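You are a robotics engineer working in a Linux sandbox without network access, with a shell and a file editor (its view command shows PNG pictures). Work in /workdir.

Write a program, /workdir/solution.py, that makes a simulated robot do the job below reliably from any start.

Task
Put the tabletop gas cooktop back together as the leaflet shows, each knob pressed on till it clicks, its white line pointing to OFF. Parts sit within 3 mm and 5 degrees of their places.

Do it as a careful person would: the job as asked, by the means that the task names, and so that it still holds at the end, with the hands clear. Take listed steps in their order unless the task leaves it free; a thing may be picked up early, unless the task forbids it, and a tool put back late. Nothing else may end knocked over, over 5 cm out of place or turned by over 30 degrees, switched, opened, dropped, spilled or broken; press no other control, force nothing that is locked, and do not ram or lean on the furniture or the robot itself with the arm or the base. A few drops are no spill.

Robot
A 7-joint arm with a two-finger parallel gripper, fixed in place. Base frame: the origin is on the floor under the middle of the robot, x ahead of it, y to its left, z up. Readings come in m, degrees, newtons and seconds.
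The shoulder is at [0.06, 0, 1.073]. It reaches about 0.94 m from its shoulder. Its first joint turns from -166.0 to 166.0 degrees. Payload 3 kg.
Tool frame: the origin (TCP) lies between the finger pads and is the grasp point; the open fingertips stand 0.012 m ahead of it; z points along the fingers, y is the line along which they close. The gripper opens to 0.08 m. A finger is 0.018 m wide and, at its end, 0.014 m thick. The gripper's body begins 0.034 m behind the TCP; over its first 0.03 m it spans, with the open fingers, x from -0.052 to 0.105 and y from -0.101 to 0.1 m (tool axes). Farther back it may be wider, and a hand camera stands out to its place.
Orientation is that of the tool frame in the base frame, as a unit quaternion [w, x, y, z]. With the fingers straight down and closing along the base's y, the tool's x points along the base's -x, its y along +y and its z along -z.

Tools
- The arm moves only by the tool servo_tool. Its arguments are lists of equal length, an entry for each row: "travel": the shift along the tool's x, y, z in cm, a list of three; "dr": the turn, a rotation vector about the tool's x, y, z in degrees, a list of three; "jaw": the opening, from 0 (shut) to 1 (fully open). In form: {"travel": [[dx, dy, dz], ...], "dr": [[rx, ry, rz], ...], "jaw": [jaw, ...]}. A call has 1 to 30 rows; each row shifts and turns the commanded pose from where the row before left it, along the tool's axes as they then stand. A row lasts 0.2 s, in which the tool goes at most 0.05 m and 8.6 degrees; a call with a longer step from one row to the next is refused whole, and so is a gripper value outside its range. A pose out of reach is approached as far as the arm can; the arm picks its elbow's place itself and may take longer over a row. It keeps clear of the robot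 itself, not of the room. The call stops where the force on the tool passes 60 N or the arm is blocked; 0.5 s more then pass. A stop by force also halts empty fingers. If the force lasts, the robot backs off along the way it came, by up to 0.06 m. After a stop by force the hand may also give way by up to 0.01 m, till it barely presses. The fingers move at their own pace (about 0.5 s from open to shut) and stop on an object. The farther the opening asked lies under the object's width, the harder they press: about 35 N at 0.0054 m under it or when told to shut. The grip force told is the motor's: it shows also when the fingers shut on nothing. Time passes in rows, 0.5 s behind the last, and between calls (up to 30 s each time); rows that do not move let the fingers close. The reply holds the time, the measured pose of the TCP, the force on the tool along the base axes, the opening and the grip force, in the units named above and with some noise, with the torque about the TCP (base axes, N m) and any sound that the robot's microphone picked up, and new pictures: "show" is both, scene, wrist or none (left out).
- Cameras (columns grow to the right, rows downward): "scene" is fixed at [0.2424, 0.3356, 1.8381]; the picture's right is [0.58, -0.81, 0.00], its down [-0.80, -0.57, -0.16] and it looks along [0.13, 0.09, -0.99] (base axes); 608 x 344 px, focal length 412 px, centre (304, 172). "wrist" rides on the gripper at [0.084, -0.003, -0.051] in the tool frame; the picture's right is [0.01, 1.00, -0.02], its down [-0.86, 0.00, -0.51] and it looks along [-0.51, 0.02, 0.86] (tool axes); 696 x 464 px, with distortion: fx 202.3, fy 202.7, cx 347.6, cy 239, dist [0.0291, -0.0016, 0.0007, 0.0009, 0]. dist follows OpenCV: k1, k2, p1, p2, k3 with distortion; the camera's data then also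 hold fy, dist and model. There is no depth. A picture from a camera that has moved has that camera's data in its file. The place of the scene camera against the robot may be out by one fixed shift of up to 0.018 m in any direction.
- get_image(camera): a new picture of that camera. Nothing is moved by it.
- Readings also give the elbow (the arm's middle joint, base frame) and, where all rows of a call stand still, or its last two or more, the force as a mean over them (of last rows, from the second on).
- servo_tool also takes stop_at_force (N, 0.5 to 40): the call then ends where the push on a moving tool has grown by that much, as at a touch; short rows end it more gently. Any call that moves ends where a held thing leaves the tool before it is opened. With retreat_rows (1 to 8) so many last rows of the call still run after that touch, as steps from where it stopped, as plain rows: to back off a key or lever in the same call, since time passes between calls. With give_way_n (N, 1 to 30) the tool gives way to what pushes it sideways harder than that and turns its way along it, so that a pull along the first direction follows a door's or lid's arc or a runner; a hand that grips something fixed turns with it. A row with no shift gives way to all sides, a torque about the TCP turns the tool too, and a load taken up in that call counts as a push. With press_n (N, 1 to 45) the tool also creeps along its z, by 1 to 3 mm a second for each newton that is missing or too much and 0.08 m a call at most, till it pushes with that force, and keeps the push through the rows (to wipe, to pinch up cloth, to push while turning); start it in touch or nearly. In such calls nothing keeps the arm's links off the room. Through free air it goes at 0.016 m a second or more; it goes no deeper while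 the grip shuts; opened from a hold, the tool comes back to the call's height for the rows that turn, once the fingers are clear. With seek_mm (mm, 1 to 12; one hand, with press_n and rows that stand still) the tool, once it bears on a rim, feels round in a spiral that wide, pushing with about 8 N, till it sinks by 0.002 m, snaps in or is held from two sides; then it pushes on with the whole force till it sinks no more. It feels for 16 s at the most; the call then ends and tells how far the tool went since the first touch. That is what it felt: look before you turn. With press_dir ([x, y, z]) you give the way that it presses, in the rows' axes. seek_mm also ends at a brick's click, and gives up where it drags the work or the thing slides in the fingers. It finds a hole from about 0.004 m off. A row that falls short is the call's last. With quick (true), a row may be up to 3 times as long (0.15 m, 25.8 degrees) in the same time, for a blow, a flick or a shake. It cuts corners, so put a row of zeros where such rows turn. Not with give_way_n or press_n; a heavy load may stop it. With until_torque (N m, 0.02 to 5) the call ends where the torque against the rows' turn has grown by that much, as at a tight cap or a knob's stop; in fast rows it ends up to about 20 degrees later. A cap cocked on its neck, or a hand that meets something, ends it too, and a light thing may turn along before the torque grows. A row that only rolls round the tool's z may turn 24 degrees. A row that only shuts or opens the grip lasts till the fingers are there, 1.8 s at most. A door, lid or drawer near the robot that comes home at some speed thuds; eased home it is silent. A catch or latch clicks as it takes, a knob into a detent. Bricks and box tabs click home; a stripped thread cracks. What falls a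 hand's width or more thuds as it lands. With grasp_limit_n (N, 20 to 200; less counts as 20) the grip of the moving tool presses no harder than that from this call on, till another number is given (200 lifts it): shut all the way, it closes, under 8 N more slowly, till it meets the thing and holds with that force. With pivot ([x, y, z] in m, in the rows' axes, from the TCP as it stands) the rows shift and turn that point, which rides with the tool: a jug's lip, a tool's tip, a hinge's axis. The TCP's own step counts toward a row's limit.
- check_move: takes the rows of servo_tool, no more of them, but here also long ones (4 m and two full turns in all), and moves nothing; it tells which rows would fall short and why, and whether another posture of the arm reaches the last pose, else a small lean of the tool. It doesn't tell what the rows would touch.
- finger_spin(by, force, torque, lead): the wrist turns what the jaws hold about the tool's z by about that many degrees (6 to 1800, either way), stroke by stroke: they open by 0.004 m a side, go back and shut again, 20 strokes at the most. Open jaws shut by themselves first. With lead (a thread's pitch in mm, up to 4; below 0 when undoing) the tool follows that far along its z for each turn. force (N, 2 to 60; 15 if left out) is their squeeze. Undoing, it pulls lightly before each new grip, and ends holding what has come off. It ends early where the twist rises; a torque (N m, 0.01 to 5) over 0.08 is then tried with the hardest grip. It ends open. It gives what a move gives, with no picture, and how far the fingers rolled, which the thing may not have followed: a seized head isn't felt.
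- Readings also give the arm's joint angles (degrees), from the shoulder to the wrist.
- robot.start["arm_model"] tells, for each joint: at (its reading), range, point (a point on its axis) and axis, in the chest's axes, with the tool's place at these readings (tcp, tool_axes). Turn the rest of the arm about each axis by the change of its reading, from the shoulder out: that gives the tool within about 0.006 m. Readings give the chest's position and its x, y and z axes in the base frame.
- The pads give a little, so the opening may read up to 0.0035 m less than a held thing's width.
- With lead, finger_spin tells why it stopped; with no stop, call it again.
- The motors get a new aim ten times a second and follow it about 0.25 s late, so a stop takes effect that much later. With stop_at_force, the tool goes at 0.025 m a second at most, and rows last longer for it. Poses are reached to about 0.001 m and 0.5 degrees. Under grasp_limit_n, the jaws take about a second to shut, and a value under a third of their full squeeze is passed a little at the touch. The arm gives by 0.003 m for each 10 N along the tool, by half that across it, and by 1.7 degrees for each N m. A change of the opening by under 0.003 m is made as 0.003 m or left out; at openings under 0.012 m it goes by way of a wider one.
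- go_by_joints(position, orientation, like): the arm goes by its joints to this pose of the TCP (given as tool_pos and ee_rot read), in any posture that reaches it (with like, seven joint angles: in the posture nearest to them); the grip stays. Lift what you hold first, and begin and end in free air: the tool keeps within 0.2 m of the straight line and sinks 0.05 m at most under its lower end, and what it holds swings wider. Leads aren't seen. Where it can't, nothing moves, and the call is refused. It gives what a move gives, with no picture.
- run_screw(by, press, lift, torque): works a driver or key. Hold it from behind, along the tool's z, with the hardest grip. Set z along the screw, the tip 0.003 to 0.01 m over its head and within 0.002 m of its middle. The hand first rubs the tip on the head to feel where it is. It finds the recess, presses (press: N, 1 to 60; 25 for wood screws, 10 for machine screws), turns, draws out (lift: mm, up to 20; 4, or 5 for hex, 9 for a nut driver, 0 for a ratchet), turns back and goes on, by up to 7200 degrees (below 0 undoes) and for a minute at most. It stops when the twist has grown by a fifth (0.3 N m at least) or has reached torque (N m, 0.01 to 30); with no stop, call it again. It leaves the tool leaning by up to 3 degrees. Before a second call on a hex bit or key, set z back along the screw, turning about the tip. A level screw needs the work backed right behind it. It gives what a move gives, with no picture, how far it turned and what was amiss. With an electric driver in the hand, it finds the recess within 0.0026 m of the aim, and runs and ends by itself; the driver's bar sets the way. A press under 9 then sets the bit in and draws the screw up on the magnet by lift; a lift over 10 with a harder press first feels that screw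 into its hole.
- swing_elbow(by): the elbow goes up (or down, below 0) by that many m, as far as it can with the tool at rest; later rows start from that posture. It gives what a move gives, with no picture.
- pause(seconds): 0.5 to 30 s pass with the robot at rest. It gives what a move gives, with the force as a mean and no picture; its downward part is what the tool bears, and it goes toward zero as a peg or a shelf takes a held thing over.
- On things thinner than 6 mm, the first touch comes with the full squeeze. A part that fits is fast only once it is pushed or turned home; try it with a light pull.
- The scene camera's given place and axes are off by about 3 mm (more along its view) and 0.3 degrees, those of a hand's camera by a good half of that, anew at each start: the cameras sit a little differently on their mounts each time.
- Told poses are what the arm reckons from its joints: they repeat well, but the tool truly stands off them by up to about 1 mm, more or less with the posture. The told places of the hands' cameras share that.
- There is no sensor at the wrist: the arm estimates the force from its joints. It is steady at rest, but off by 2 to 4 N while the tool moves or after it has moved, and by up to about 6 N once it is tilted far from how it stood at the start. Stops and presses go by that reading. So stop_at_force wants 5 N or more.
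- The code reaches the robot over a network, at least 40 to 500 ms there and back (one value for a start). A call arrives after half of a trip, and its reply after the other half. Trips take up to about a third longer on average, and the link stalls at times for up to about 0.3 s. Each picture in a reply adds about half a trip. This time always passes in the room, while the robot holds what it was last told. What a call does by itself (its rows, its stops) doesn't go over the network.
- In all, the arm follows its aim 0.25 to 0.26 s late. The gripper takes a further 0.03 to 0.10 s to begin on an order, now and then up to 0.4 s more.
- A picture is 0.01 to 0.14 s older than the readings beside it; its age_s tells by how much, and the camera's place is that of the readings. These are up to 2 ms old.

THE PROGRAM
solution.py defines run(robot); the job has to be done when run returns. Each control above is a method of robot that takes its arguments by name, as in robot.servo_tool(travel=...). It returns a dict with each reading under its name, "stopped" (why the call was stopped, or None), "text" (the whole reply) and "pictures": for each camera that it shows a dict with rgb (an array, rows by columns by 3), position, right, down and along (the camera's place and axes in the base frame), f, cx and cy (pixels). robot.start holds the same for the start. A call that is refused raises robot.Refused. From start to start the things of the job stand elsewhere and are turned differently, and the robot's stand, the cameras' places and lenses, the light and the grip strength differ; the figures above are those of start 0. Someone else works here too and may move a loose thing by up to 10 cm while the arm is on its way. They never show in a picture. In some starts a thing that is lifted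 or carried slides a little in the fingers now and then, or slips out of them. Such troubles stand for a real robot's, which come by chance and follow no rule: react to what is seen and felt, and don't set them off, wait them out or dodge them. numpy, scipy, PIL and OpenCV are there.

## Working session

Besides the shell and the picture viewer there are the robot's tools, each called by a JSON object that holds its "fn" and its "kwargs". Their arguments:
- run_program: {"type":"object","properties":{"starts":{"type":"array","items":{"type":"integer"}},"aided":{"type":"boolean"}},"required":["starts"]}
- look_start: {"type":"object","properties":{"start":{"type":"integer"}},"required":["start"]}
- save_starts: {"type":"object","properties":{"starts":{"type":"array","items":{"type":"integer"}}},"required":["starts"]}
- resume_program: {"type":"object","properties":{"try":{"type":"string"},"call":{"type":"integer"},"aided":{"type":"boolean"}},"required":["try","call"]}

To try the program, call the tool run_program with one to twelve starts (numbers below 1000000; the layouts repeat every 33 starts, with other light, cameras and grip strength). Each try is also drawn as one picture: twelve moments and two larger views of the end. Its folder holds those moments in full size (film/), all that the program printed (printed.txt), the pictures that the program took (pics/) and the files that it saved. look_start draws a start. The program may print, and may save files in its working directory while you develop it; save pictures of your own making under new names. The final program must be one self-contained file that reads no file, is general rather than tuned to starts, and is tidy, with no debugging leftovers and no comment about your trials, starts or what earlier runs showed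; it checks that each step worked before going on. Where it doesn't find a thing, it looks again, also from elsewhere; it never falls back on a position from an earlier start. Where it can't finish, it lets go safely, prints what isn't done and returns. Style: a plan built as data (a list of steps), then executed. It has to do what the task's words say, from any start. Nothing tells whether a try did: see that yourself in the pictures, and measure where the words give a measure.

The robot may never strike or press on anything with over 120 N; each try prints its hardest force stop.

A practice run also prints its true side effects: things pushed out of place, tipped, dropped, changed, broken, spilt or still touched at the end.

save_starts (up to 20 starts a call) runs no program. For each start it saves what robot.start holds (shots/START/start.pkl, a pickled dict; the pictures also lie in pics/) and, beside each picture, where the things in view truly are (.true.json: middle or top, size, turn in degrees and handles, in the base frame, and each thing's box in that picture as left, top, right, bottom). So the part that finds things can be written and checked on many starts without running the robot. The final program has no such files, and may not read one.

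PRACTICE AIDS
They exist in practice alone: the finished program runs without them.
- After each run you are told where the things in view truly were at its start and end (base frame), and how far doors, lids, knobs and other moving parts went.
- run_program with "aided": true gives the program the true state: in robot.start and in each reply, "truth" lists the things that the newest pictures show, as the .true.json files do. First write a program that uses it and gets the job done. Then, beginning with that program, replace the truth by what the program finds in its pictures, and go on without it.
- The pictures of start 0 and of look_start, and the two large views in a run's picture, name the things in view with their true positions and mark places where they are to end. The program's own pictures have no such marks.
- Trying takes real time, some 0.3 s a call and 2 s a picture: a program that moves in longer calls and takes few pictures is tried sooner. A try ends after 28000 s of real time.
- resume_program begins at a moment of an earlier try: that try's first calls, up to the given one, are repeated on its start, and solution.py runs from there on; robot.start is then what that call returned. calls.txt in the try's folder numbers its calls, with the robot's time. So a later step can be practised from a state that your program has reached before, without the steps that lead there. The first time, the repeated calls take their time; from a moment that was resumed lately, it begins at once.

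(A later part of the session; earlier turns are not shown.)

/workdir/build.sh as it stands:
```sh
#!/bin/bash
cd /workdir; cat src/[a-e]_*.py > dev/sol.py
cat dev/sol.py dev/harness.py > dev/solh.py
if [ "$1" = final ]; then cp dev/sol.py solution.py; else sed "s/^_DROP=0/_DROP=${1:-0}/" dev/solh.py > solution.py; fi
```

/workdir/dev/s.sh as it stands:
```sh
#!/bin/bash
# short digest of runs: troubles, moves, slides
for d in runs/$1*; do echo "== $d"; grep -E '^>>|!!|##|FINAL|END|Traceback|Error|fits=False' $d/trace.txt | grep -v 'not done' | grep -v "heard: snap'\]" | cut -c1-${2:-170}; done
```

{"fn": "run_program", "kwargs": {"starts": [3,8], "aided": true}}

```text
start 3: the program ran to its end; ended at 287 s after 180 calls; force stops 0; side effects: none; picture: runs/030_start3/film.png
truly, at the start (base frame, m): large drip bowl middle [0.089, 0.601, 0.751], turned -40.0 degrees; large burner head middle [0.348, 0.341, 0.752], turned -52.0 degrees; large burner cap middle [0.168, 0.465, 0.75], turned -36.0 degrees; large pan support middle [0.195, 0.743, 0.768], turned -40.0 degrees; small drip bowl middle [0.616, 0.217, 0.751], turned -142.0 degrees; small burner head middle [0.264, 0.403, 0.752], turned 36.0 degrees; small burner cap middle [0.406, 0.267, 0.75], turned 58.0 degrees; small pan support middle [0.71, 0.311, 0.768], turned 166.0 degrees; cooktop knob middle [-0.014, 0.697, 0.754], turned -130.0 degrees; cooktop knob middle [0.705, 0.157, 0.755], turned -132.0 degrees; tabletop gas cooktop middle [0.42, 0.505, 0.775], turned -40.0 degrees; cooktop board middle [0.39, 0.47, 0.738], turned -40.0 degrees
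truly, at the end (base frame, m): large drip bowl middle [0.355, 0.592, 0.801], turned -65.0 degrees; large burner head middle [0.348, 0.341, 0.752], turned -52.0 degrees; large burner cap middle [0.168, 0.465, 0.75], turned -36.0 degrees; large pan support middle [0.195, 0.743, 0.768], turned -40.0 degrees; small drip bowl middle [0.524, 0.451, 0.801], turned -122.0 degrees; small burner head middle [0.525, 0.451, 0.809], turned 13.0 degrees; small burner cap middle [0.406, 0.267, 0.75], turned 58.0 degrees; small pan support middle [0.71, 0.311, 0.768], turned 166.0 degrees; cooktop knob middle [-0.014, 0.697, 0.754], turned -130.0 degrees; cooktop knob middle [0.705, 0.157, 0.755], turned -132.0 degrees; tabletop gas cooktop middle [0.42, 0.505, 0.775], turned -40.0 degrees; cooktop board middle [0.39, 0.47, 0.738], turned -40.0 degrees
END cpu 25 calls 180 t 287 fmax 6

start 8: the program ran to its end; ended at 373 s after 221 calls; force stops 0; side effects: none; picture: runs/030_start8/film.png
truly, at the start (base frame, m): large drip bowl middle [0.217, 0.706, 0.767], turned -43.0 degrees; large burner head middle [0.423, 0.425, 0.768], turned 29.0 degrees; large burner cap middle [0.283, 0.568, 0.765], turned -65.0 degrees; large pan support middle [0.331, 0.841, 0.784], turned -43.0 degrees; small drip bowl middle [0.706, 0.209, 0.767], turned 107.0 degrees; small burner head middle [0.51, 0.38, 0.768], turned 144.0 degrees; small burner cap middle [0.362, 0.525, 0.765], turned 55.0 degrees; small pan support middle [0.831, 0.41, 0.784], turned 58.0 degrees; cooktop knob middle [0.127, 0.753, 0.771], turned 44.0 degrees; cooktop knob middle [0.892, 0.316, 0.771], turned -179.0 degrees; tabletop gas cooktop middle [0.54, 0.59, 0.791], turned -43.0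 degrees; cooktop board middle [0.509, 0.556, 0.754], turned -43.0 degrees
truly, at the end (base frame, m): large drip bowl middle [0.482, 0.681, 0.817], turned -57.0 degrees; large burner head middle [0.481, 0.681, 0.825], turned 12.0 degrees; large burner cap middle [0.283, 0.568, 0.765], turned -65.0 degrees; large pan support middle [0.331, 0.841, 0.784], turned -43.0 degrees; small drip bowl middle [0.642, 0.531, 0.817], turned 125.0 degrees; small burner head middle [0.642, 0.53, 0.825], turned -165.0 degrees; small burner cap middle [0.362, 0.525, 0.765], turned 55.0 degrees; small pan support middle [0.831, 0.41, 0.784], turned 58.0 degrees; cooktop knob middle [0.127, 0.753, 0.771], turned 44.0 degrees; cooktop knob middle [0.892, 0.316, 0.771], turned -179.0 degrees; tabletop gas cooktop middle [0.54, 0.59, 0.791], turned -43.0 degrees; cooktop board middle [0.509, 0.556, 0.754], turned -43.0 degrees
END cpu 32 calls 221 t 373 fmax 5
```

```bash
cd /workdir && dev/s.sh 030 130
```

```text
== runs/030_start3
  [69 t=107 cpu=0.1] choose_grasp w=57 cost 46.0 fits=False at [-1.6  1.6  3.7] twist 175 tilt 48 slack 393
      [74] ## servo_tool {'stop_at_force': 9} ['out of reach, approached as far as the arm can: row 8 (row 8: joint 5 at its end (
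>> [74] large burner head the fingers didn't get down to it
  [78 t=128 cpu=0.1] choose_grasp w=43 cost 46.0 fits=False at [-1.6  1.6  3.7] twist 162 tilt 48 slack 398
   !!HALF 90 [(90, '[114. -55.  22.]')]
  [97 t=165 cpu=0.1] choose_grasp w=43 cost 1.2 fits=False at [-7.4  7.4 16.3] twist 6 tilt 48 slack 63
   !!FLIPPED small burner head [(180, '[110. -64.   9.]')]
   !!SEEN small burner head 180 0.86 [(180, '[110. -64.   9.]')]
  [116 t=195 cpu=0.1] choose_grasp w=43 cost 46.0 fits=False at [-1.4 -1.4  3.5] twist 7 tilt 40 slack 334
   !!SEEN small burner head 90 0.81 [(90, '[ 218. -164.  -28.]')]
  [138 t=232 cpu=0.2] choose_grasp w=43 cost 14.8 fits=False at [-7.1 -7.1 15.3] twist 80 tilt 20 slack 297
  [150 t=250 cpu=0.0] check_hold w=42.4 score 0.79 d=[-2.6  0.1  4.2] r=[-0.  -0.3  0.1] ERR [2.  2.3 1. ] tilt 15.5/14 at [-110.3
   !!SEEN small burner head 0 0.84 [(0, '[-111.  -71.    9.]')]
END cpu 25 calls 180 t 287 fmax 6
== runs/030_start8
  [70 t=114 cpu=0.1] choose_grasp w=57 cost 46.0 fits=False at [-2.2  0.6  3.7] twist 145 tilt 48 slack 312
   !!HALF 14 [(14, '[112. -45.  13.]')]
  [90 t=155 cpu=0.1] choose_grasp w=57 cost 46.0 fits=False at [-2.2 -0.6  3.7] twist -59 tilt 44 slack 46
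   !!FLIPPED large burner head [(13, '[127. -47.  13.]')]
   !!SEEN large burner head 13 0.82 [(13, '[127. -47.  13.]')]
  [140 t=232 cpu=0.2] choose_grasp w=43 cost 46.0 fits=False at [-2.2  0.6  3.7] twist 155 tilt 48 slack 290
   !!HALF 90 [(90, '[109. -59.  22.]')]
  [159 t=269 cpu=0.1] choose_grasp w=43 cost 10.9 fits=False at [-9.7  2.6 15.2] twist 185 tilt 20 slack 38
   !!FLIPPED small burner head [(180, '[  20. -176.  -40.]')]
   !!SEEN small burner head 180 0.83 [(180, '[  20. -176.  -40.]')]
  [179 t=309 cpu=0.2] choose_grasp w=43 cost 46.0 fits=False at [-2.2 -0.   3.7] twist 162 tilt 48 slack 296
   !!SEEN small burner head 0 0.88 [(0, '[108. -99.  10.]')]
END cpu 32 calls 221 t 373 fmax 5
```

```bash
cd /workdir && cp -r src dev/src_v4 && ./build.sh 0.5
```

```text
(no output)
```

{"fn": "run_program", "kwargs": {"starts": [67,70,72,74,76,78], "aided": true}}

```text
start 67: the program ran to its end; ended at 638 s after 380 calls; force stops 0; side effects: none; picture: runs/031_start67/film.png
truly, at the start (base frame, m): large drip bowl middle [0.574, 0.509, 0.76], turned -80.0 degrees; large burner head middle [0.523, 0.333, 0.761], turned -12.0 degrees; large burner cap middle [0.605, 0.126, 0.758], turned -26.0 degrees; large pan support middle [0.747, 0.549, 0.777], turned -80.0 degrees; small drip bowl middle [0.682, -0.246, 0.76], turned -70.0 degrees; small burner head middle [0.602, 0.038, 0.761], turned 104.0 degrees; small burner cap middle [0.565, 0.251, 0.758], turned -114.0 degrees; small pan support middle [0.916, -0.177, 0.777], turned -124.0 degrees; cooktop knob middle [0.569, 0.624, 0.764], turned -72.0 degrees; cooktop knob middle [0.708, -0.149, 0.764], turned 111.0 degrees; cooktop board middle [0.718, 0.214, 0.747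], turned -80.0 degrees; tabletop gas cooktop middle [0.763, 0.222, 0.784], turned -80.0 degrees
truly, at the end (base frame, m): large drip bowl middle [0.771, 0.332, 0.81], turned -85.0 degrees; large burner head middle [0.772, 0.33, 0.818], turned 57.0 degrees; large burner cap middle [0.772, 0.33, 0.829], turned -65.0 degrees; large pan support middle [0.772, 0.332, 0.827], turned -80.0 degrees; small drip bowl middle [0.809, 0.114, 0.81], turned -31.0 degrees; small burner head middle [0.81, 0.114, 0.818], turned 89.0 degrees; small burner cap middle [0.81, 0.114, 0.829], turned -164.0 degrees; small pan support middle [0.81, 0.113, 0.827], turned -170.0 degrees; cooktop knob middle [0.665, 0.251, 0.816], turned -80.0 degrees; cooktop knob middle [0.681, 0.162, 0.816], turned -80.0 degrees; tabletop gas cooktop middle [0.764, 0.223, 0.784], turned -80.0 degrees; cooktop board middle [0.718, 0.214, 0.747], turned -80.0 degrees; cooktop leaflet middle [1.036, 0.269, 0.875], turned -87.0 degrees
FINAL OK 2.2/-0 1.2/-0 1.0/-0 1.9/-0 1.0/-1 1.9/-1 2.4/-0/y0 1.6/-0/y0 0.4/-1/y0 0.8/-1/y0 clicks 2
END cpu 111 calls 380 t 637 fmax 47

start 70: the program ran to its end; ended at 1234 s after 899 calls; force stops 0; side effects: none; picture: runs/031_start70/film.png
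truly, at the start (base frame, m): large drip bowl middle [0.494, 0.497, 0.766], turned -79.0 degrees; large burner head middle [0.502, 0.313, 0.767], turned 23.0 degrees; large burner cap middle [0.526, 0.134, 0.764], turned -153.0 degrees; large pan support middle [0.666, 0.54, 0.783], turned -79.0 degrees; small drip bowl middle [0.595, -0.129, 0.766], turned 58.0 degrees; small burner head middle [0.538, 0.008, 0.767], turned 150.0 degrees; small burner cap middle [0.505, 0.219, 0.764], turned 60.0 degrees; small pan support middle [0.809, -0.205, 0.783], turned -158.0 degrees; cooktop knob middle [0.516, 0.621, 0.77], turned -11.0 degrees; cooktop knob middle [0.65, -0.268, 0.766], turned 101.0 degrees; cooktop board middle [0.644, 0.205, 0.753], turned -79.0 degrees; tabletop gas cooktop middle [0.689, 0.213, 0.79], turned -79.0 degrees
truly, at the end (base frame, m): large drip bowl middle [0.696, 0.321, 0.816], turned -110.0 degrees; large burner head middle [0.695, 0.322, 0.824], turned -143.0 degrees; large burner cap middle [0.695, 0.322, 0.835], turned -101.0 degrees; large pan support middle [0.697, 0.322, 0.833], turned -79.0 degrees; small drip bowl middle [0.736, 0.106, 0.816], turned 86.0 degrees; small burner head middle [0.736, 0.105, 0.824], turned -173.0 degrees; small burner cap middle [0.737, 0.106, 0.835], turned 94.0 degrees; small pan support middle [0.737, 0.106, 0.833], turned -79.0 degrees; cooktop knob middle [0.59, 0.24, 0.823], turned 159.0 degrees; cooktop knob middle [0.532, 0.041, 0.77], turned 101.0 degrees; tabletop gas cooktop middle [0.689, 0.213, 0.79], turned -79.0 degrees; cooktop board middle [0.644, 0.205, 0.753], turned -79.0 degrees; cooktop leaflet middle [0.95, 0.248, 0.881], turned -78.0 degrees
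FINAL BAD 2.5/1 3.0/1 2.1/1 2.5/1 2.1/0 3.9/0 3.8/1/y1 3.9/1/y1 1.6/1/y-121 89.7/1/y-121 clicks 0
END cpu 163 calls 899 t 1234 fmax 15

start 72: the program ran to its end; ended at 467 s after 201 calls; force stops 0; side effects: none; picture: runs/031_start72/film.png
truly, at the start (base frame, m): large drip bowl middle [0.092, 0.695, 0.753], turned -35.0 degrees; large burner head middle [0.179, 0.575, 0.754], turned -66.0 degrees; large burner cap middle [0.36, 0.466, 0.752], turned -88.0 degrees; large pan support middle [0.186, 0.846, 0.77], turned -35.0 degrees; small drip bowl middle [0.668, 0.271, 0.753], turned 86.0 degrees; small burner head middle [0.305, 0.515, 0.754], turned 81.0 degrees; small burner cap middle [0.451, 0.37, 0.752], turned -25.0 degrees; small pan support middle [0.794, 0.485, 0.77], turned 47.0 degrees; cooktop knob middle [-0.025, 0.779, 0.755], turned -115.0 degrees; cooktop knob middle [0.637, 0.442, 0.757], turned 93.0 degrees
truly, at the end (base frame, m): large drip bowl middle [0.359, 0.71, 0.803], turned -49.0 degrees; large burner head middle [0.26, 0.543, 0.754], turned -172.0 degrees; large burner cap middle [0.36, 0.466, 0.752], turned -88.0 degrees; large pan support middle [0.186, 0.846, 0.77], turned -35.0 degrees; small drip bowl middle [0.539, 0.583, 0.803], turned 111.0 degrees; small burner head middle [0.305, 0.515, 0.754], turned 81.0 degrees; small burner cap middle [0.451, 0.37, 0.752], turned -25.0 degrees; small pan support middle [0.794, 0.485, 0.77], turned 47.0 degrees; cooktop knob middle [-0.025, 0.779, 0.755], turned -115.0 degrees; cooktop knob middle [0.637, 0.442, 0.757], turned 93.0 degrees; tabletop gas cooktop middle [0.43, 0.628, 0.777], turned -35.0 degrees; cooktop board middle [0.403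, 0.59, 0.74], turned -35.0 degrees; cooktop leaflet middle [0.616, 0.855, 0.869], turned -46.0 degrees
FINAL BAD 1.3/-1 0.7/-1 192.9/-58/t180 243.2/-58 242.8/-72 229.8/-72 220.5/-51/y0 273.3/-51/y-8 326.6/-53/y128 238.7/-53/y128 clicks 0
END cpu 236 calls 201 t 467 fmax 4

start 74: the program ran to its end; ended at 453 s after 357 calls; force stops 0; side effects: none; picture: runs/031_start74/film.png
truly, at the start (base frame, m): large drip bowl middle [0.216, 0.706, 0.767], turned -43.0 degrees; large burner head middle [0.423, 0.426, 0.768], turned 29.0 degrees; large burner cap middle [0.283, 0.568, 0.765], turned -65.0 degrees; large pan support middle [0.331, 0.841, 0.784], turned -43.0 degrees; small drip bowl middle [0.706, 0.209, 0.767], turned 107.0 degrees; small burner head middle [0.51, 0.38, 0.768], turned 144.0 degrees; small burner cap middle [0.362, 0.525, 0.765], turned 55.0 degrees; small pan support middle [0.831, 0.41, 0.784], turned 58.0 degrees; cooktop knob middle [0.127, 0.754, 0.771], turned 44.0 degrees; cooktop knob middle [0.892, 0.317, 0.771], turned -179.0 degrees
truly, at the end (base frame, m): large drip bowl middle [0.482, 0.681, 0.817], turned -59.0 degrees; large burner head middle [0.482, 0.681, 0.825], turned 52.0 degrees; large burner cap middle [0.481, 0.682, 0.836], turned -78.0 degrees; large pan support middle [0.482, 0.682, 0.834], turned -43.0 degrees; small drip bowl middle [0.642, 0.53, 0.817], turned 125.0 degrees; small burner head middle [0.642, 0.531, 0.825], turned 146.0 degrees; small burner cap middle [0.642, 0.531, 0.836], turned 58.0 degrees; small pan support middle [0.642, 0.53, 0.834], turned 46.0 degrees; cooktop knob middle [0.445, 0.554, 0.823], turned -43.0 degrees; cooktop knob middle [0.51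, 0.492, 0.823], turned -43.0 degrees; tabletop gas cooktop middle [0.54, 0.59, 0.791], turned -43.0 degrees; cooktop board middle [0.509, 0.557, 0.754], turned -43.0 degrees; cooktop leaflet middle [0.73, 0.797, 0.882], turned -35.0 degrees
FINAL OK 1.4/-0 1.1/-0 1.4/-0 1.3/-0 1.1/-1 1.3/-1 1.8/-0/y0 1.1/-0/y-1 1.5/-1/y0 0.9/-1/y0 clicks 2
END cpu 39 calls 357 t 453 fmax 49

start 76: the program ran to its end; ended at 730 s after 431 calls; force stops 0; side effects: none; picture: runs/031_start76/film.png
truly, at the start (base frame, m): large drip bowl middle [0.371, 0.671, 0.763], turned -57.0 degrees; large burner head middle [0.527, 0.33, 0.764], turned -124.0 degrees; large burner cap middle [0.415, 0.516, 0.762], turned 3.0 degrees; large pan support middle [0.514, 0.776, 0.78], turned -57.0 degrees; small drip bowl middle [0.672, 0.158, 0.763], turned -55.0 degrees; small burner head middle [0.593, 0.28, 0.764], turned 4.0 degrees; small burner cap middle [0.466, 0.452, 0.762], turned -152.0 degrees; small pan support middle [0.911, 0.278, 0.78], turned -155.0 degrees; cooktop knob middle [0.285, 0.751, 0.767], turned 137.0 degrees; cooktop knob middle [0.755, 0.256, 0.767], turned 89.0 degrees
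truly, at the end (base frame, m): large drip bowl middle [0.624, 0.585, 0.813], turned -55.0 degrees; large burner head middle [0.624, 0.585, 0.821], turned -118.0 degrees; large burner cap middle [0.623, 0.585, 0.833], turned 6.0 degrees; large pan support middle [0.624, 0.585, 0.83], turned -147.0 degrees; small drip bowl middle [0.743, 0.401, 0.813], turned -52.0 degrees; small burner head middle [0.743, 0.4, 0.821], turned 6.0 degrees; small burner cap middle [0.743, 0.4, 0.833], turned -164.0 degrees; small pan support middle [0.744, 0.4, 0.83], turned -147.0 degrees; cooktop knob middle [0.557, 0.47, 0.819], turned -57.0 degrees; cooktop knob middle [0.606, 0.395, 0.819], turned -57.0 degrees; tabletop gas cooktop middle [0.659, 0.483, 0.787], turned -57.0 degrees; cooktop board middle [0.62, 0.458, 0.75], turned -57.0 degrees
FINAL OK 0.9/-0 1.0/-1 0.9/-0 0.4/-0 0.2/-0 0.4/-0 0.9/-0/y0 1.4/-0/y0 0.5/-1/y0 0.5/-1/y0 clicks 2
END cpu 123 calls 431 t 730 fmax 41

start 78: the program ran to its end; ended at 683 s after 504 calls; force stops 0; side effects: none; picture: runs/031_start78/film.png
truly, at the start (base frame, m): large drip bowl middle [0.105, 0.606, 0.754], turned -32.0 degrees; large burner head middle [0.377, 0.379, 0.755], turned -117.0 degrees; large burner cap middle [0.203, 0.477, 0.753], turned 131.0 degrees; large pan support middle [0.191, 0.761, 0.771], turned -32.0 degrees; small drip bowl middle [0.661, 0.286, 0.754], turned -92.0 degrees; small burner head middle [0.279, 0.47, 0.755], turned -82.0 degrees; small burner cap middle [0.452, 0.346, 0.753], turned 83.0 degrees; small pan support middle [0.742, 0.461, 0.771], turned -149.0 degrees; cooktop knob middle [0.124, 0.851, 0.758], turned -137.0 degrees; cooktop knob middle [0.738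, 0.242, 0.758], turned 162.0 degrees
truly, at the end (base frame, m): large drip bowl middle [0.371, 0.633, 0.804], turned -97.0 degrees; large burner head middle [0.37, 0.632, 0.812], turned 51.0 degrees; large burner cap middle [0.37, 0.632, 0.824], turned 104.0 degrees; large pan support middle [0.371, 0.632, 0.821], turned -32.0 degrees; small drip bowl middle [0.555, 0.514, 0.804], turned -66.0 degrees; small burner head middle [0.556, 0.514, 0.812], turned -63.0 degrees; small burner cap middle [0.555, 0.514, 0.824], turned 35.0 degrees; small pan support middle [0.555, 0.514, 0.821], turned -123.0 degrees; cooktop knob middle [0.357, 0.501, 0.81], turned -32.0 degrees; cooktop knob middle [0.433, 0.452, 0.81], turned -32.0 degrees; tabletop gas cooktop middle [0.445, 0.554, 0.778], turned -32.0 degrees; cooktop board middle [0.42, 0.515, 0.741], turned -32.0 degrees; cooktop leaflet middle [0.56, 0.817, 0.87], turned -22.0 degrees
FINAL OK 2.0/-1 0.4/-1 0.6/-1 0.8/-1 0.6/-1 0.4/-1 1.6/-1/y0 0.4/-1/y-1 0.9/-1/y0 0.1/-1/y0 clicks 2
END cpu 82 calls 504 t 683 fmax 34
```

```bash
cd /workdir && dev/s.sh 031 130 | grep -v -E 'injected|thud|check_hold'
```

```text
== runs/031_start67
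      [57] !!DROP small drip bowl 0/13 [('[ 449. -157.  -41.]', 0)]
      [119] !!DROP small burner head 6/8 [('[125. -21.  28.]', 0)]
      [158] !!DROP large burner cap 6/9 [('[-49. -32.  13.]', 17)]
>> [166] large burner cap: it isn't where it was seen
>> [172] large burner cap: it isn't where it was seen
>> [178] large burner cap: it isn't where it was seen
>> [186] large burner cap: it isn't where it was seen
>> [192] large burner cap: it isn't where it was seen
      [268] ## servo_tool {} ['stopped in row 4: the held thing left the tool; the commanded pose is now the measured one'] [1.6, 
>> [268] small pan support: the arm was stopped: stopped in row 4: the held thing left the tool; the commanded pose is now the mea
      [338] !!DROP cooktop knob 15/23 [('[-45. -88.  15.]', 0), ('[149. -96.  13.]', 0)]
FINAL OK 2.2/-0 1.2/-0 1.0/-0 1.9/-0 1.0/-1 1.9/-1 2.4/-0/y0 1.6/-0/y0 0.4/-1/y0 0.8/-1/y0 clicks 2
END cpu 111 calls 380 t 637 fmax 47
== runs/031_start70
      [80] !!DROP large burner head 1/7 [('[-128. -180.  -39.]', 180)]
  [88 t=130 cpu=0.1] choose_grasp w=57 cost 46.0 fits=False at [-2.2  0.6  3.7] twist 160 tilt 48 slack 346
      [142] !!DROP small burner head 1/8 [('[ 163. -140.  -39.]', 0)]
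      [181] !!DROP large burner cap 2/9 [('[   7. -116.    8.]', 0)]
      [222] !!DROP small burner cap 4/9 [('[ 28. -67.   8.]', 0)]
      [261] !!DROP large pan support 3/12 [('[-290.   47.  -23.]', 0)]
      [327] !!DROP cooktop knob 12/13 [('[-34. -91.  21.]', 47), ('[ 466. -121.  -40.]', 15)]
>> [335] left knob: it isn't where it was seen
>> [352] left knob: the arm was stopped: stopped in row 3: the force on the tool changed by as much as was asked; the commanded po
>> [379] left knob: the arm was stopped: stopped in row 2: the force on the tool changed by as much as was asked; the commanded po
  [400 t=598 cpu=0.5] seen_cooktop 4 views [-0.5 -3.2] yaw -0.26 !!FOLLOWED
>> [414] left knob: the arm was stopped: stopped in row 2: the force on the tool changed by as much as was asked; the commanded po
  [435 t=654 cpu=0.5] seen_cooktop 4 views [ 0.3 -2.4] yaw -0.38 !!FOLLOWED
>> [449] left knob: the arm was stopped: stopped in row 3: the force on the tool changed by as much as was asked; the commanded po
  [470 t=704 cpu=0.4] seen_cooktop 4 views [ 0.3 -2.6] yaw -0.41 !!FOLLOWED
>> [484] left knob: the arm was stopped: stopped in row 2: the force on the tool changed by as much as was asked; the commanded po
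  [506 t=763 cpu=0.5] seen_cooktop 4 views [ 0.7 -2.9] yaw -0.43 !!FOLLOWED
  [508 t=769 cpu=0.7] choose_grasp w=13 cost 0.0 fits=False at [ 0.   0.  24.5] twist 1 tilt 0 slack 327
  [527 t=790 cpu=0.7] choose_grasp w=13 cost 0.0 fits=False at [ 0.   0.  24.5] twist 1 tilt 0 slack 328
  [546 t=812 cpu=0.7] choose_grasp w=13 cost 0.0 fits=False at [ 0.   0.  24.5] twist 0 tilt 0 slack 328
  [565 t=834 cpu=0.7] choose_grasp w=13 cost 0.0 fits=False at [ 0.   0.  24.5] twist 1 tilt 0 slack 326
>> [581] left knob: no grasp lets it be fitted
  [584 t=856 cpu=0.8] choose_grasp w=13 cost 0.0 fits=False at [ 0.   0.  24.5] twist 1 tilt 0 slack 326
  [604 t=879 cpu=0.8] choose_grasp w=13 cost 0.0 fits=False at [ 0.   0.  24.5] twist -4 tilt 0 slack 325
  [624 t=902 cpu=0.8] choose_grasp w=13 cost 0.0 fits=False at [ 0.   0.  24.5] twist -4 tilt 0 slack 317
  [644 t=926 cpu=0.8] choose_grasp w=13 cost 0.0 fits=False at [ 0.   0.  24.5] twist -4 tilt 0 slack 325
>> [661] left knob: no grasp lets it be fitted
  [664 t=950 cpu=0.8] choose_grasp w=13 cost 0.0 fits=False at [ 0.   0.  24.5] twist -4 tilt 0 slack 317
  [684 t=974 cpu=0.9] choose_grasp w=13 cost 0.0 fits=False at [ 0.   0.  24.5] twist 26 tilt 0 slack 325
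  [703 t=997 cpu=0.9] choose_grasp w=13 cost 0.0 fits=False at [ 0.   0.  24.5] twist 25 tilt 0 slack 326
  [722 t=1019 cpu=0.9] choose_grasp w=13 cost 0.0 fits=False at [ 0.   0.  24.5] twist 25 tilt 0 slack 325
>> [738] left knob: no grasp lets it be fitted
  [741 t=1043 cpu=1.0] choose_grasp w=13 cost 0.0 fits=False at [ 0.   0.  24.5] twist 26 tilt 0 slack 326
  [761 t=1068 cpu=0.9] choose_grasp w=13 cost 0.0 fits=False at [ 0.   0.  24.5] twist -27 tilt 0 slack 327
  [780 t=1091 cpu=0.9] choose_grasp w=13 cost 0.0 fits=False at [ 0.   0.  24.5] twist -27 tilt 0 slack 326
  [799 t=1114 cpu=0.9] choose_grasp w=13 cost 0.0 fits=False at [ 0.   0.  24.5] twist -27 tilt 0 slack 326
>> [815] left knob: no grasp lets it be fitted
  [818 t=1137 cpu=1.0] choose_grasp w=13 cost 0.0 fits=False at [ 0.   0.  24.5] twist -27 tilt 0 slack 327
  [838 t=1161 cpu=1.0] choose_grasp w=13 cost 0.0 fits=False at [ 0.   0.  24.5] twist -32 tilt 0 slack 326
  [858 t=1186 cpu=0.9] choose_grasp w=13 cost 0.0 fits=False at [ 0.   0.  24.5] twist 5 tilt 0 slack 325
  [878 t=1209 cpu=0.9] choose_grasp w=13 cost 0.0 fits=False at [ 0.   0.  24.5] twist 6 tilt 0 slack 315
>> [895] left knob: no grasp lets it be fitted
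FINAL BAD 2.5/1 3.0/1 2.1/1 2.5/1 2.1/0 3.9/0 3.8/1/y1 3.9/1/y1 1.6/1/y-121 89.7/1/y-121 clicks 0
END cpu 163 calls 899 t 1234 fmax 15
== runs/031_start72
      [34] !!DROP large drip bowl 3/10 [('[-271.  -80.  -17.]', 24)]
      [98] !!DROP large burner head 0/8 [('[ -90. -162.  -41.]', 180)]
>> [104] large burner head: it isn't where it was seen
>> [114] large burner head: it isn't where it was seen
>> [123] large burner head: it isn't where it was seen
>> [136] large burner head: it isn't where it was seen
>> [139] large burner head: it isn't where it was seen
>> [147] large burner head: it isn't where it was seen
>> [160] large burner head: it isn't where it was seen
>> [175] large burner head: it isn't where it was seen
>> [188] large burner head: the hand can't get at it
>> [193] large burner head: the hand can't get at it
>> [198] large burner head: the hand can't get at it
FINAL BAD 1.3/-1 0.7/-1 192.9/-58/t180 243.2/-58 242.8/-72 229.8/-72 220.5/-51/y0 273.3/-51/y-8 326.6/-53/y128 238.7/-53/y128 clic
END cpu 236 calls 201 t 467 fmax 4
== runs/031_start74
      [35] !!DROP large drip bowl 2/9 [('[-274.  -96.  -41.]', 0)]
      [50] ## servo_tool {} ['stopped in row 2: the held thing left the tool; the commanded pose is now the measured one'] [0.6, 1
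>> [50] large drip bowl: the arm was stopped: stopped in row 2: the held thing left the tool; the commanded pose is now the measur
      [109] !!DROP large burner head 2/13 [('[  -1. -150.  -40.]', 0)]
      [262] !!DROP cooktop knob 8/13 [('[-188. -118.   13.]', 0), ('[444.  46. -37.]', 0)]
  [300 t=378 cpu=0.2] choose_grasp w=32 cost 7.0 fits=False at [ 1.9  0.  28. ] twist 161 tilt 40 slack 4
FINAL OK 1.4/-0 1.1/-0 1.4/-0 1.3/-0 1.1/-1 1.3/-1 1.8/-0/y0 1.1/-0/y-1 1.5/-1/y0 0.9/-1/y0 clicks 2
END cpu 39 calls 357 t 453 fmax 49
== runs/031_start76
      [70] !!MOVED large burner head [0.527, 0.33, 0.764] 0 -> [0.557, 0.328, 0.764] 0
>> [72] large burner head: it has been moved
      [88] !!DROP large burner head 5/9 [('[-22. -61.  10.]', 0)]
  [238 t=359 cpu=0.6] choose_grasp w=33 cost 2.5 fits=False at [ 0.  0. 25.] twist 84 tilt 0 slack 61
      [269] !!DROP cooktop knob 6/9 [('[-428. -163.  -37.]', 0), ('[  66. -147.  -37.]', 122)]
  [277 t=438 cpu=0.1] choose_grasp w=35 cost 25.0 fits=False at [-6.8  0.7 -1.5] twist 179 tilt 48 slack 255
>> [280] left knob: something has come in the way
  [286 t=464 cpu=0.2] choose_grasp w=35 cost 24.5 fits=False at [-6.9  0.7 -1.4] twist 180 tilt 48 slack 255
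>> [289] left knob: something has come in the way
      [305] !!DROP cooktop knob 1/23 [('[-410. -160.  -37.]', 0), ('[  66. -147.  -37.]', 122)]
  [343 t=557 cpu=0.2] choose_grasp w=35 cost 24.8 fits=False at [-6.8  0.6 -1.5] twist 179 tilt 48 slack 255
>> [346] right knob: something has come in the way
  [358 t=616 cpu=0.2] choose_grasp w=35 cost 29.8 fits=False at [-6.6  0.5 -2.2] twist -1 tilt 30 slack 249
  [380 t=653 cpu=0.1] choose_grasp w=35 cost 16.9 fits=False at [-6.9  0.1 -1.4] twist 161 tilt 48 slack 287
FINAL OK 0.9/-0 1.0/-1 0.9/-0 0.4/-0 0.2/-0 0.4/-0 0.9/-0/y0 1.4/-0/y0 0.5/-1/y0 0.5/-1/y0 clicks 2
END cpu 123 calls 431 t 730 fmax 41
== runs/031_start78
      [34] !!DROP large drip bowl 4/10 [('[-280.  -85.  -42.]', 0)]
      [73] !!DROP small drip bowl 8/9 [('[134.  17.  21.]', 14)]
      [111] !!DROP large burner head 11/14 [('[-71. -10.  25.]', 31)]
      [143] !!MOVED small burner head [0.279, 0.47, 0.755] 0 -> [0.34, 0.426, 0.755] 0
>> [145] small burner head: it has been moved
      [162] !!DROP small burner head 1/8 [('[  -4. -147.  -41.]', 0)]
      [201] !!DROP large burner cap 5/8 [('[-126.  -52.   12.]', 17)]
>> [211] large burner cap: it isn't where it was seen
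>> [223] large burner cap: it isn't where it was seen
      [316] !!DROP small pan support 2/9 [('[274.  71.  -1.]', 25)]
  [346 t=473 cpu=0.3] choose_grasp w=33 cost 6.2 fits=False at [ 1.4  0.4 27.9] twist -28 tilt 30 slack 21
      [406] !!DROP cooktop knob 21/23 [('[-45. -87.  14.]', 0), ('[ 72. -89.  13.]', 4)]
  [412 t=569 cpu=0.8] choose_grasp w=32 cost 1.0 fits=False at [ 0.  0. 25.] twist 86 tilt 0 slack 217
  [431 t=596 cpu=0.7] choose_grasp w=32 cost 1.0 fits=False at [ 0.  0. 25.] twist 10 tilt 0 slack 304
  [451 t=620 cpu=0.7] choose_grasp w=32 cost 1.0 fits=False at [ 0.  0. 25.] twist 8 tilt 0 slack 293
FINAL OK 2.0/-1 0.4/-1 0.6/-1 0.8/-1 0.6/-1 0.4/-1 1.6/-1/y0 0.4/-1/y-1 0.9/-1/y0 0.1/-1/y0 clicks 2
END cpu 82 calls 504 t 683 fmax 34
```

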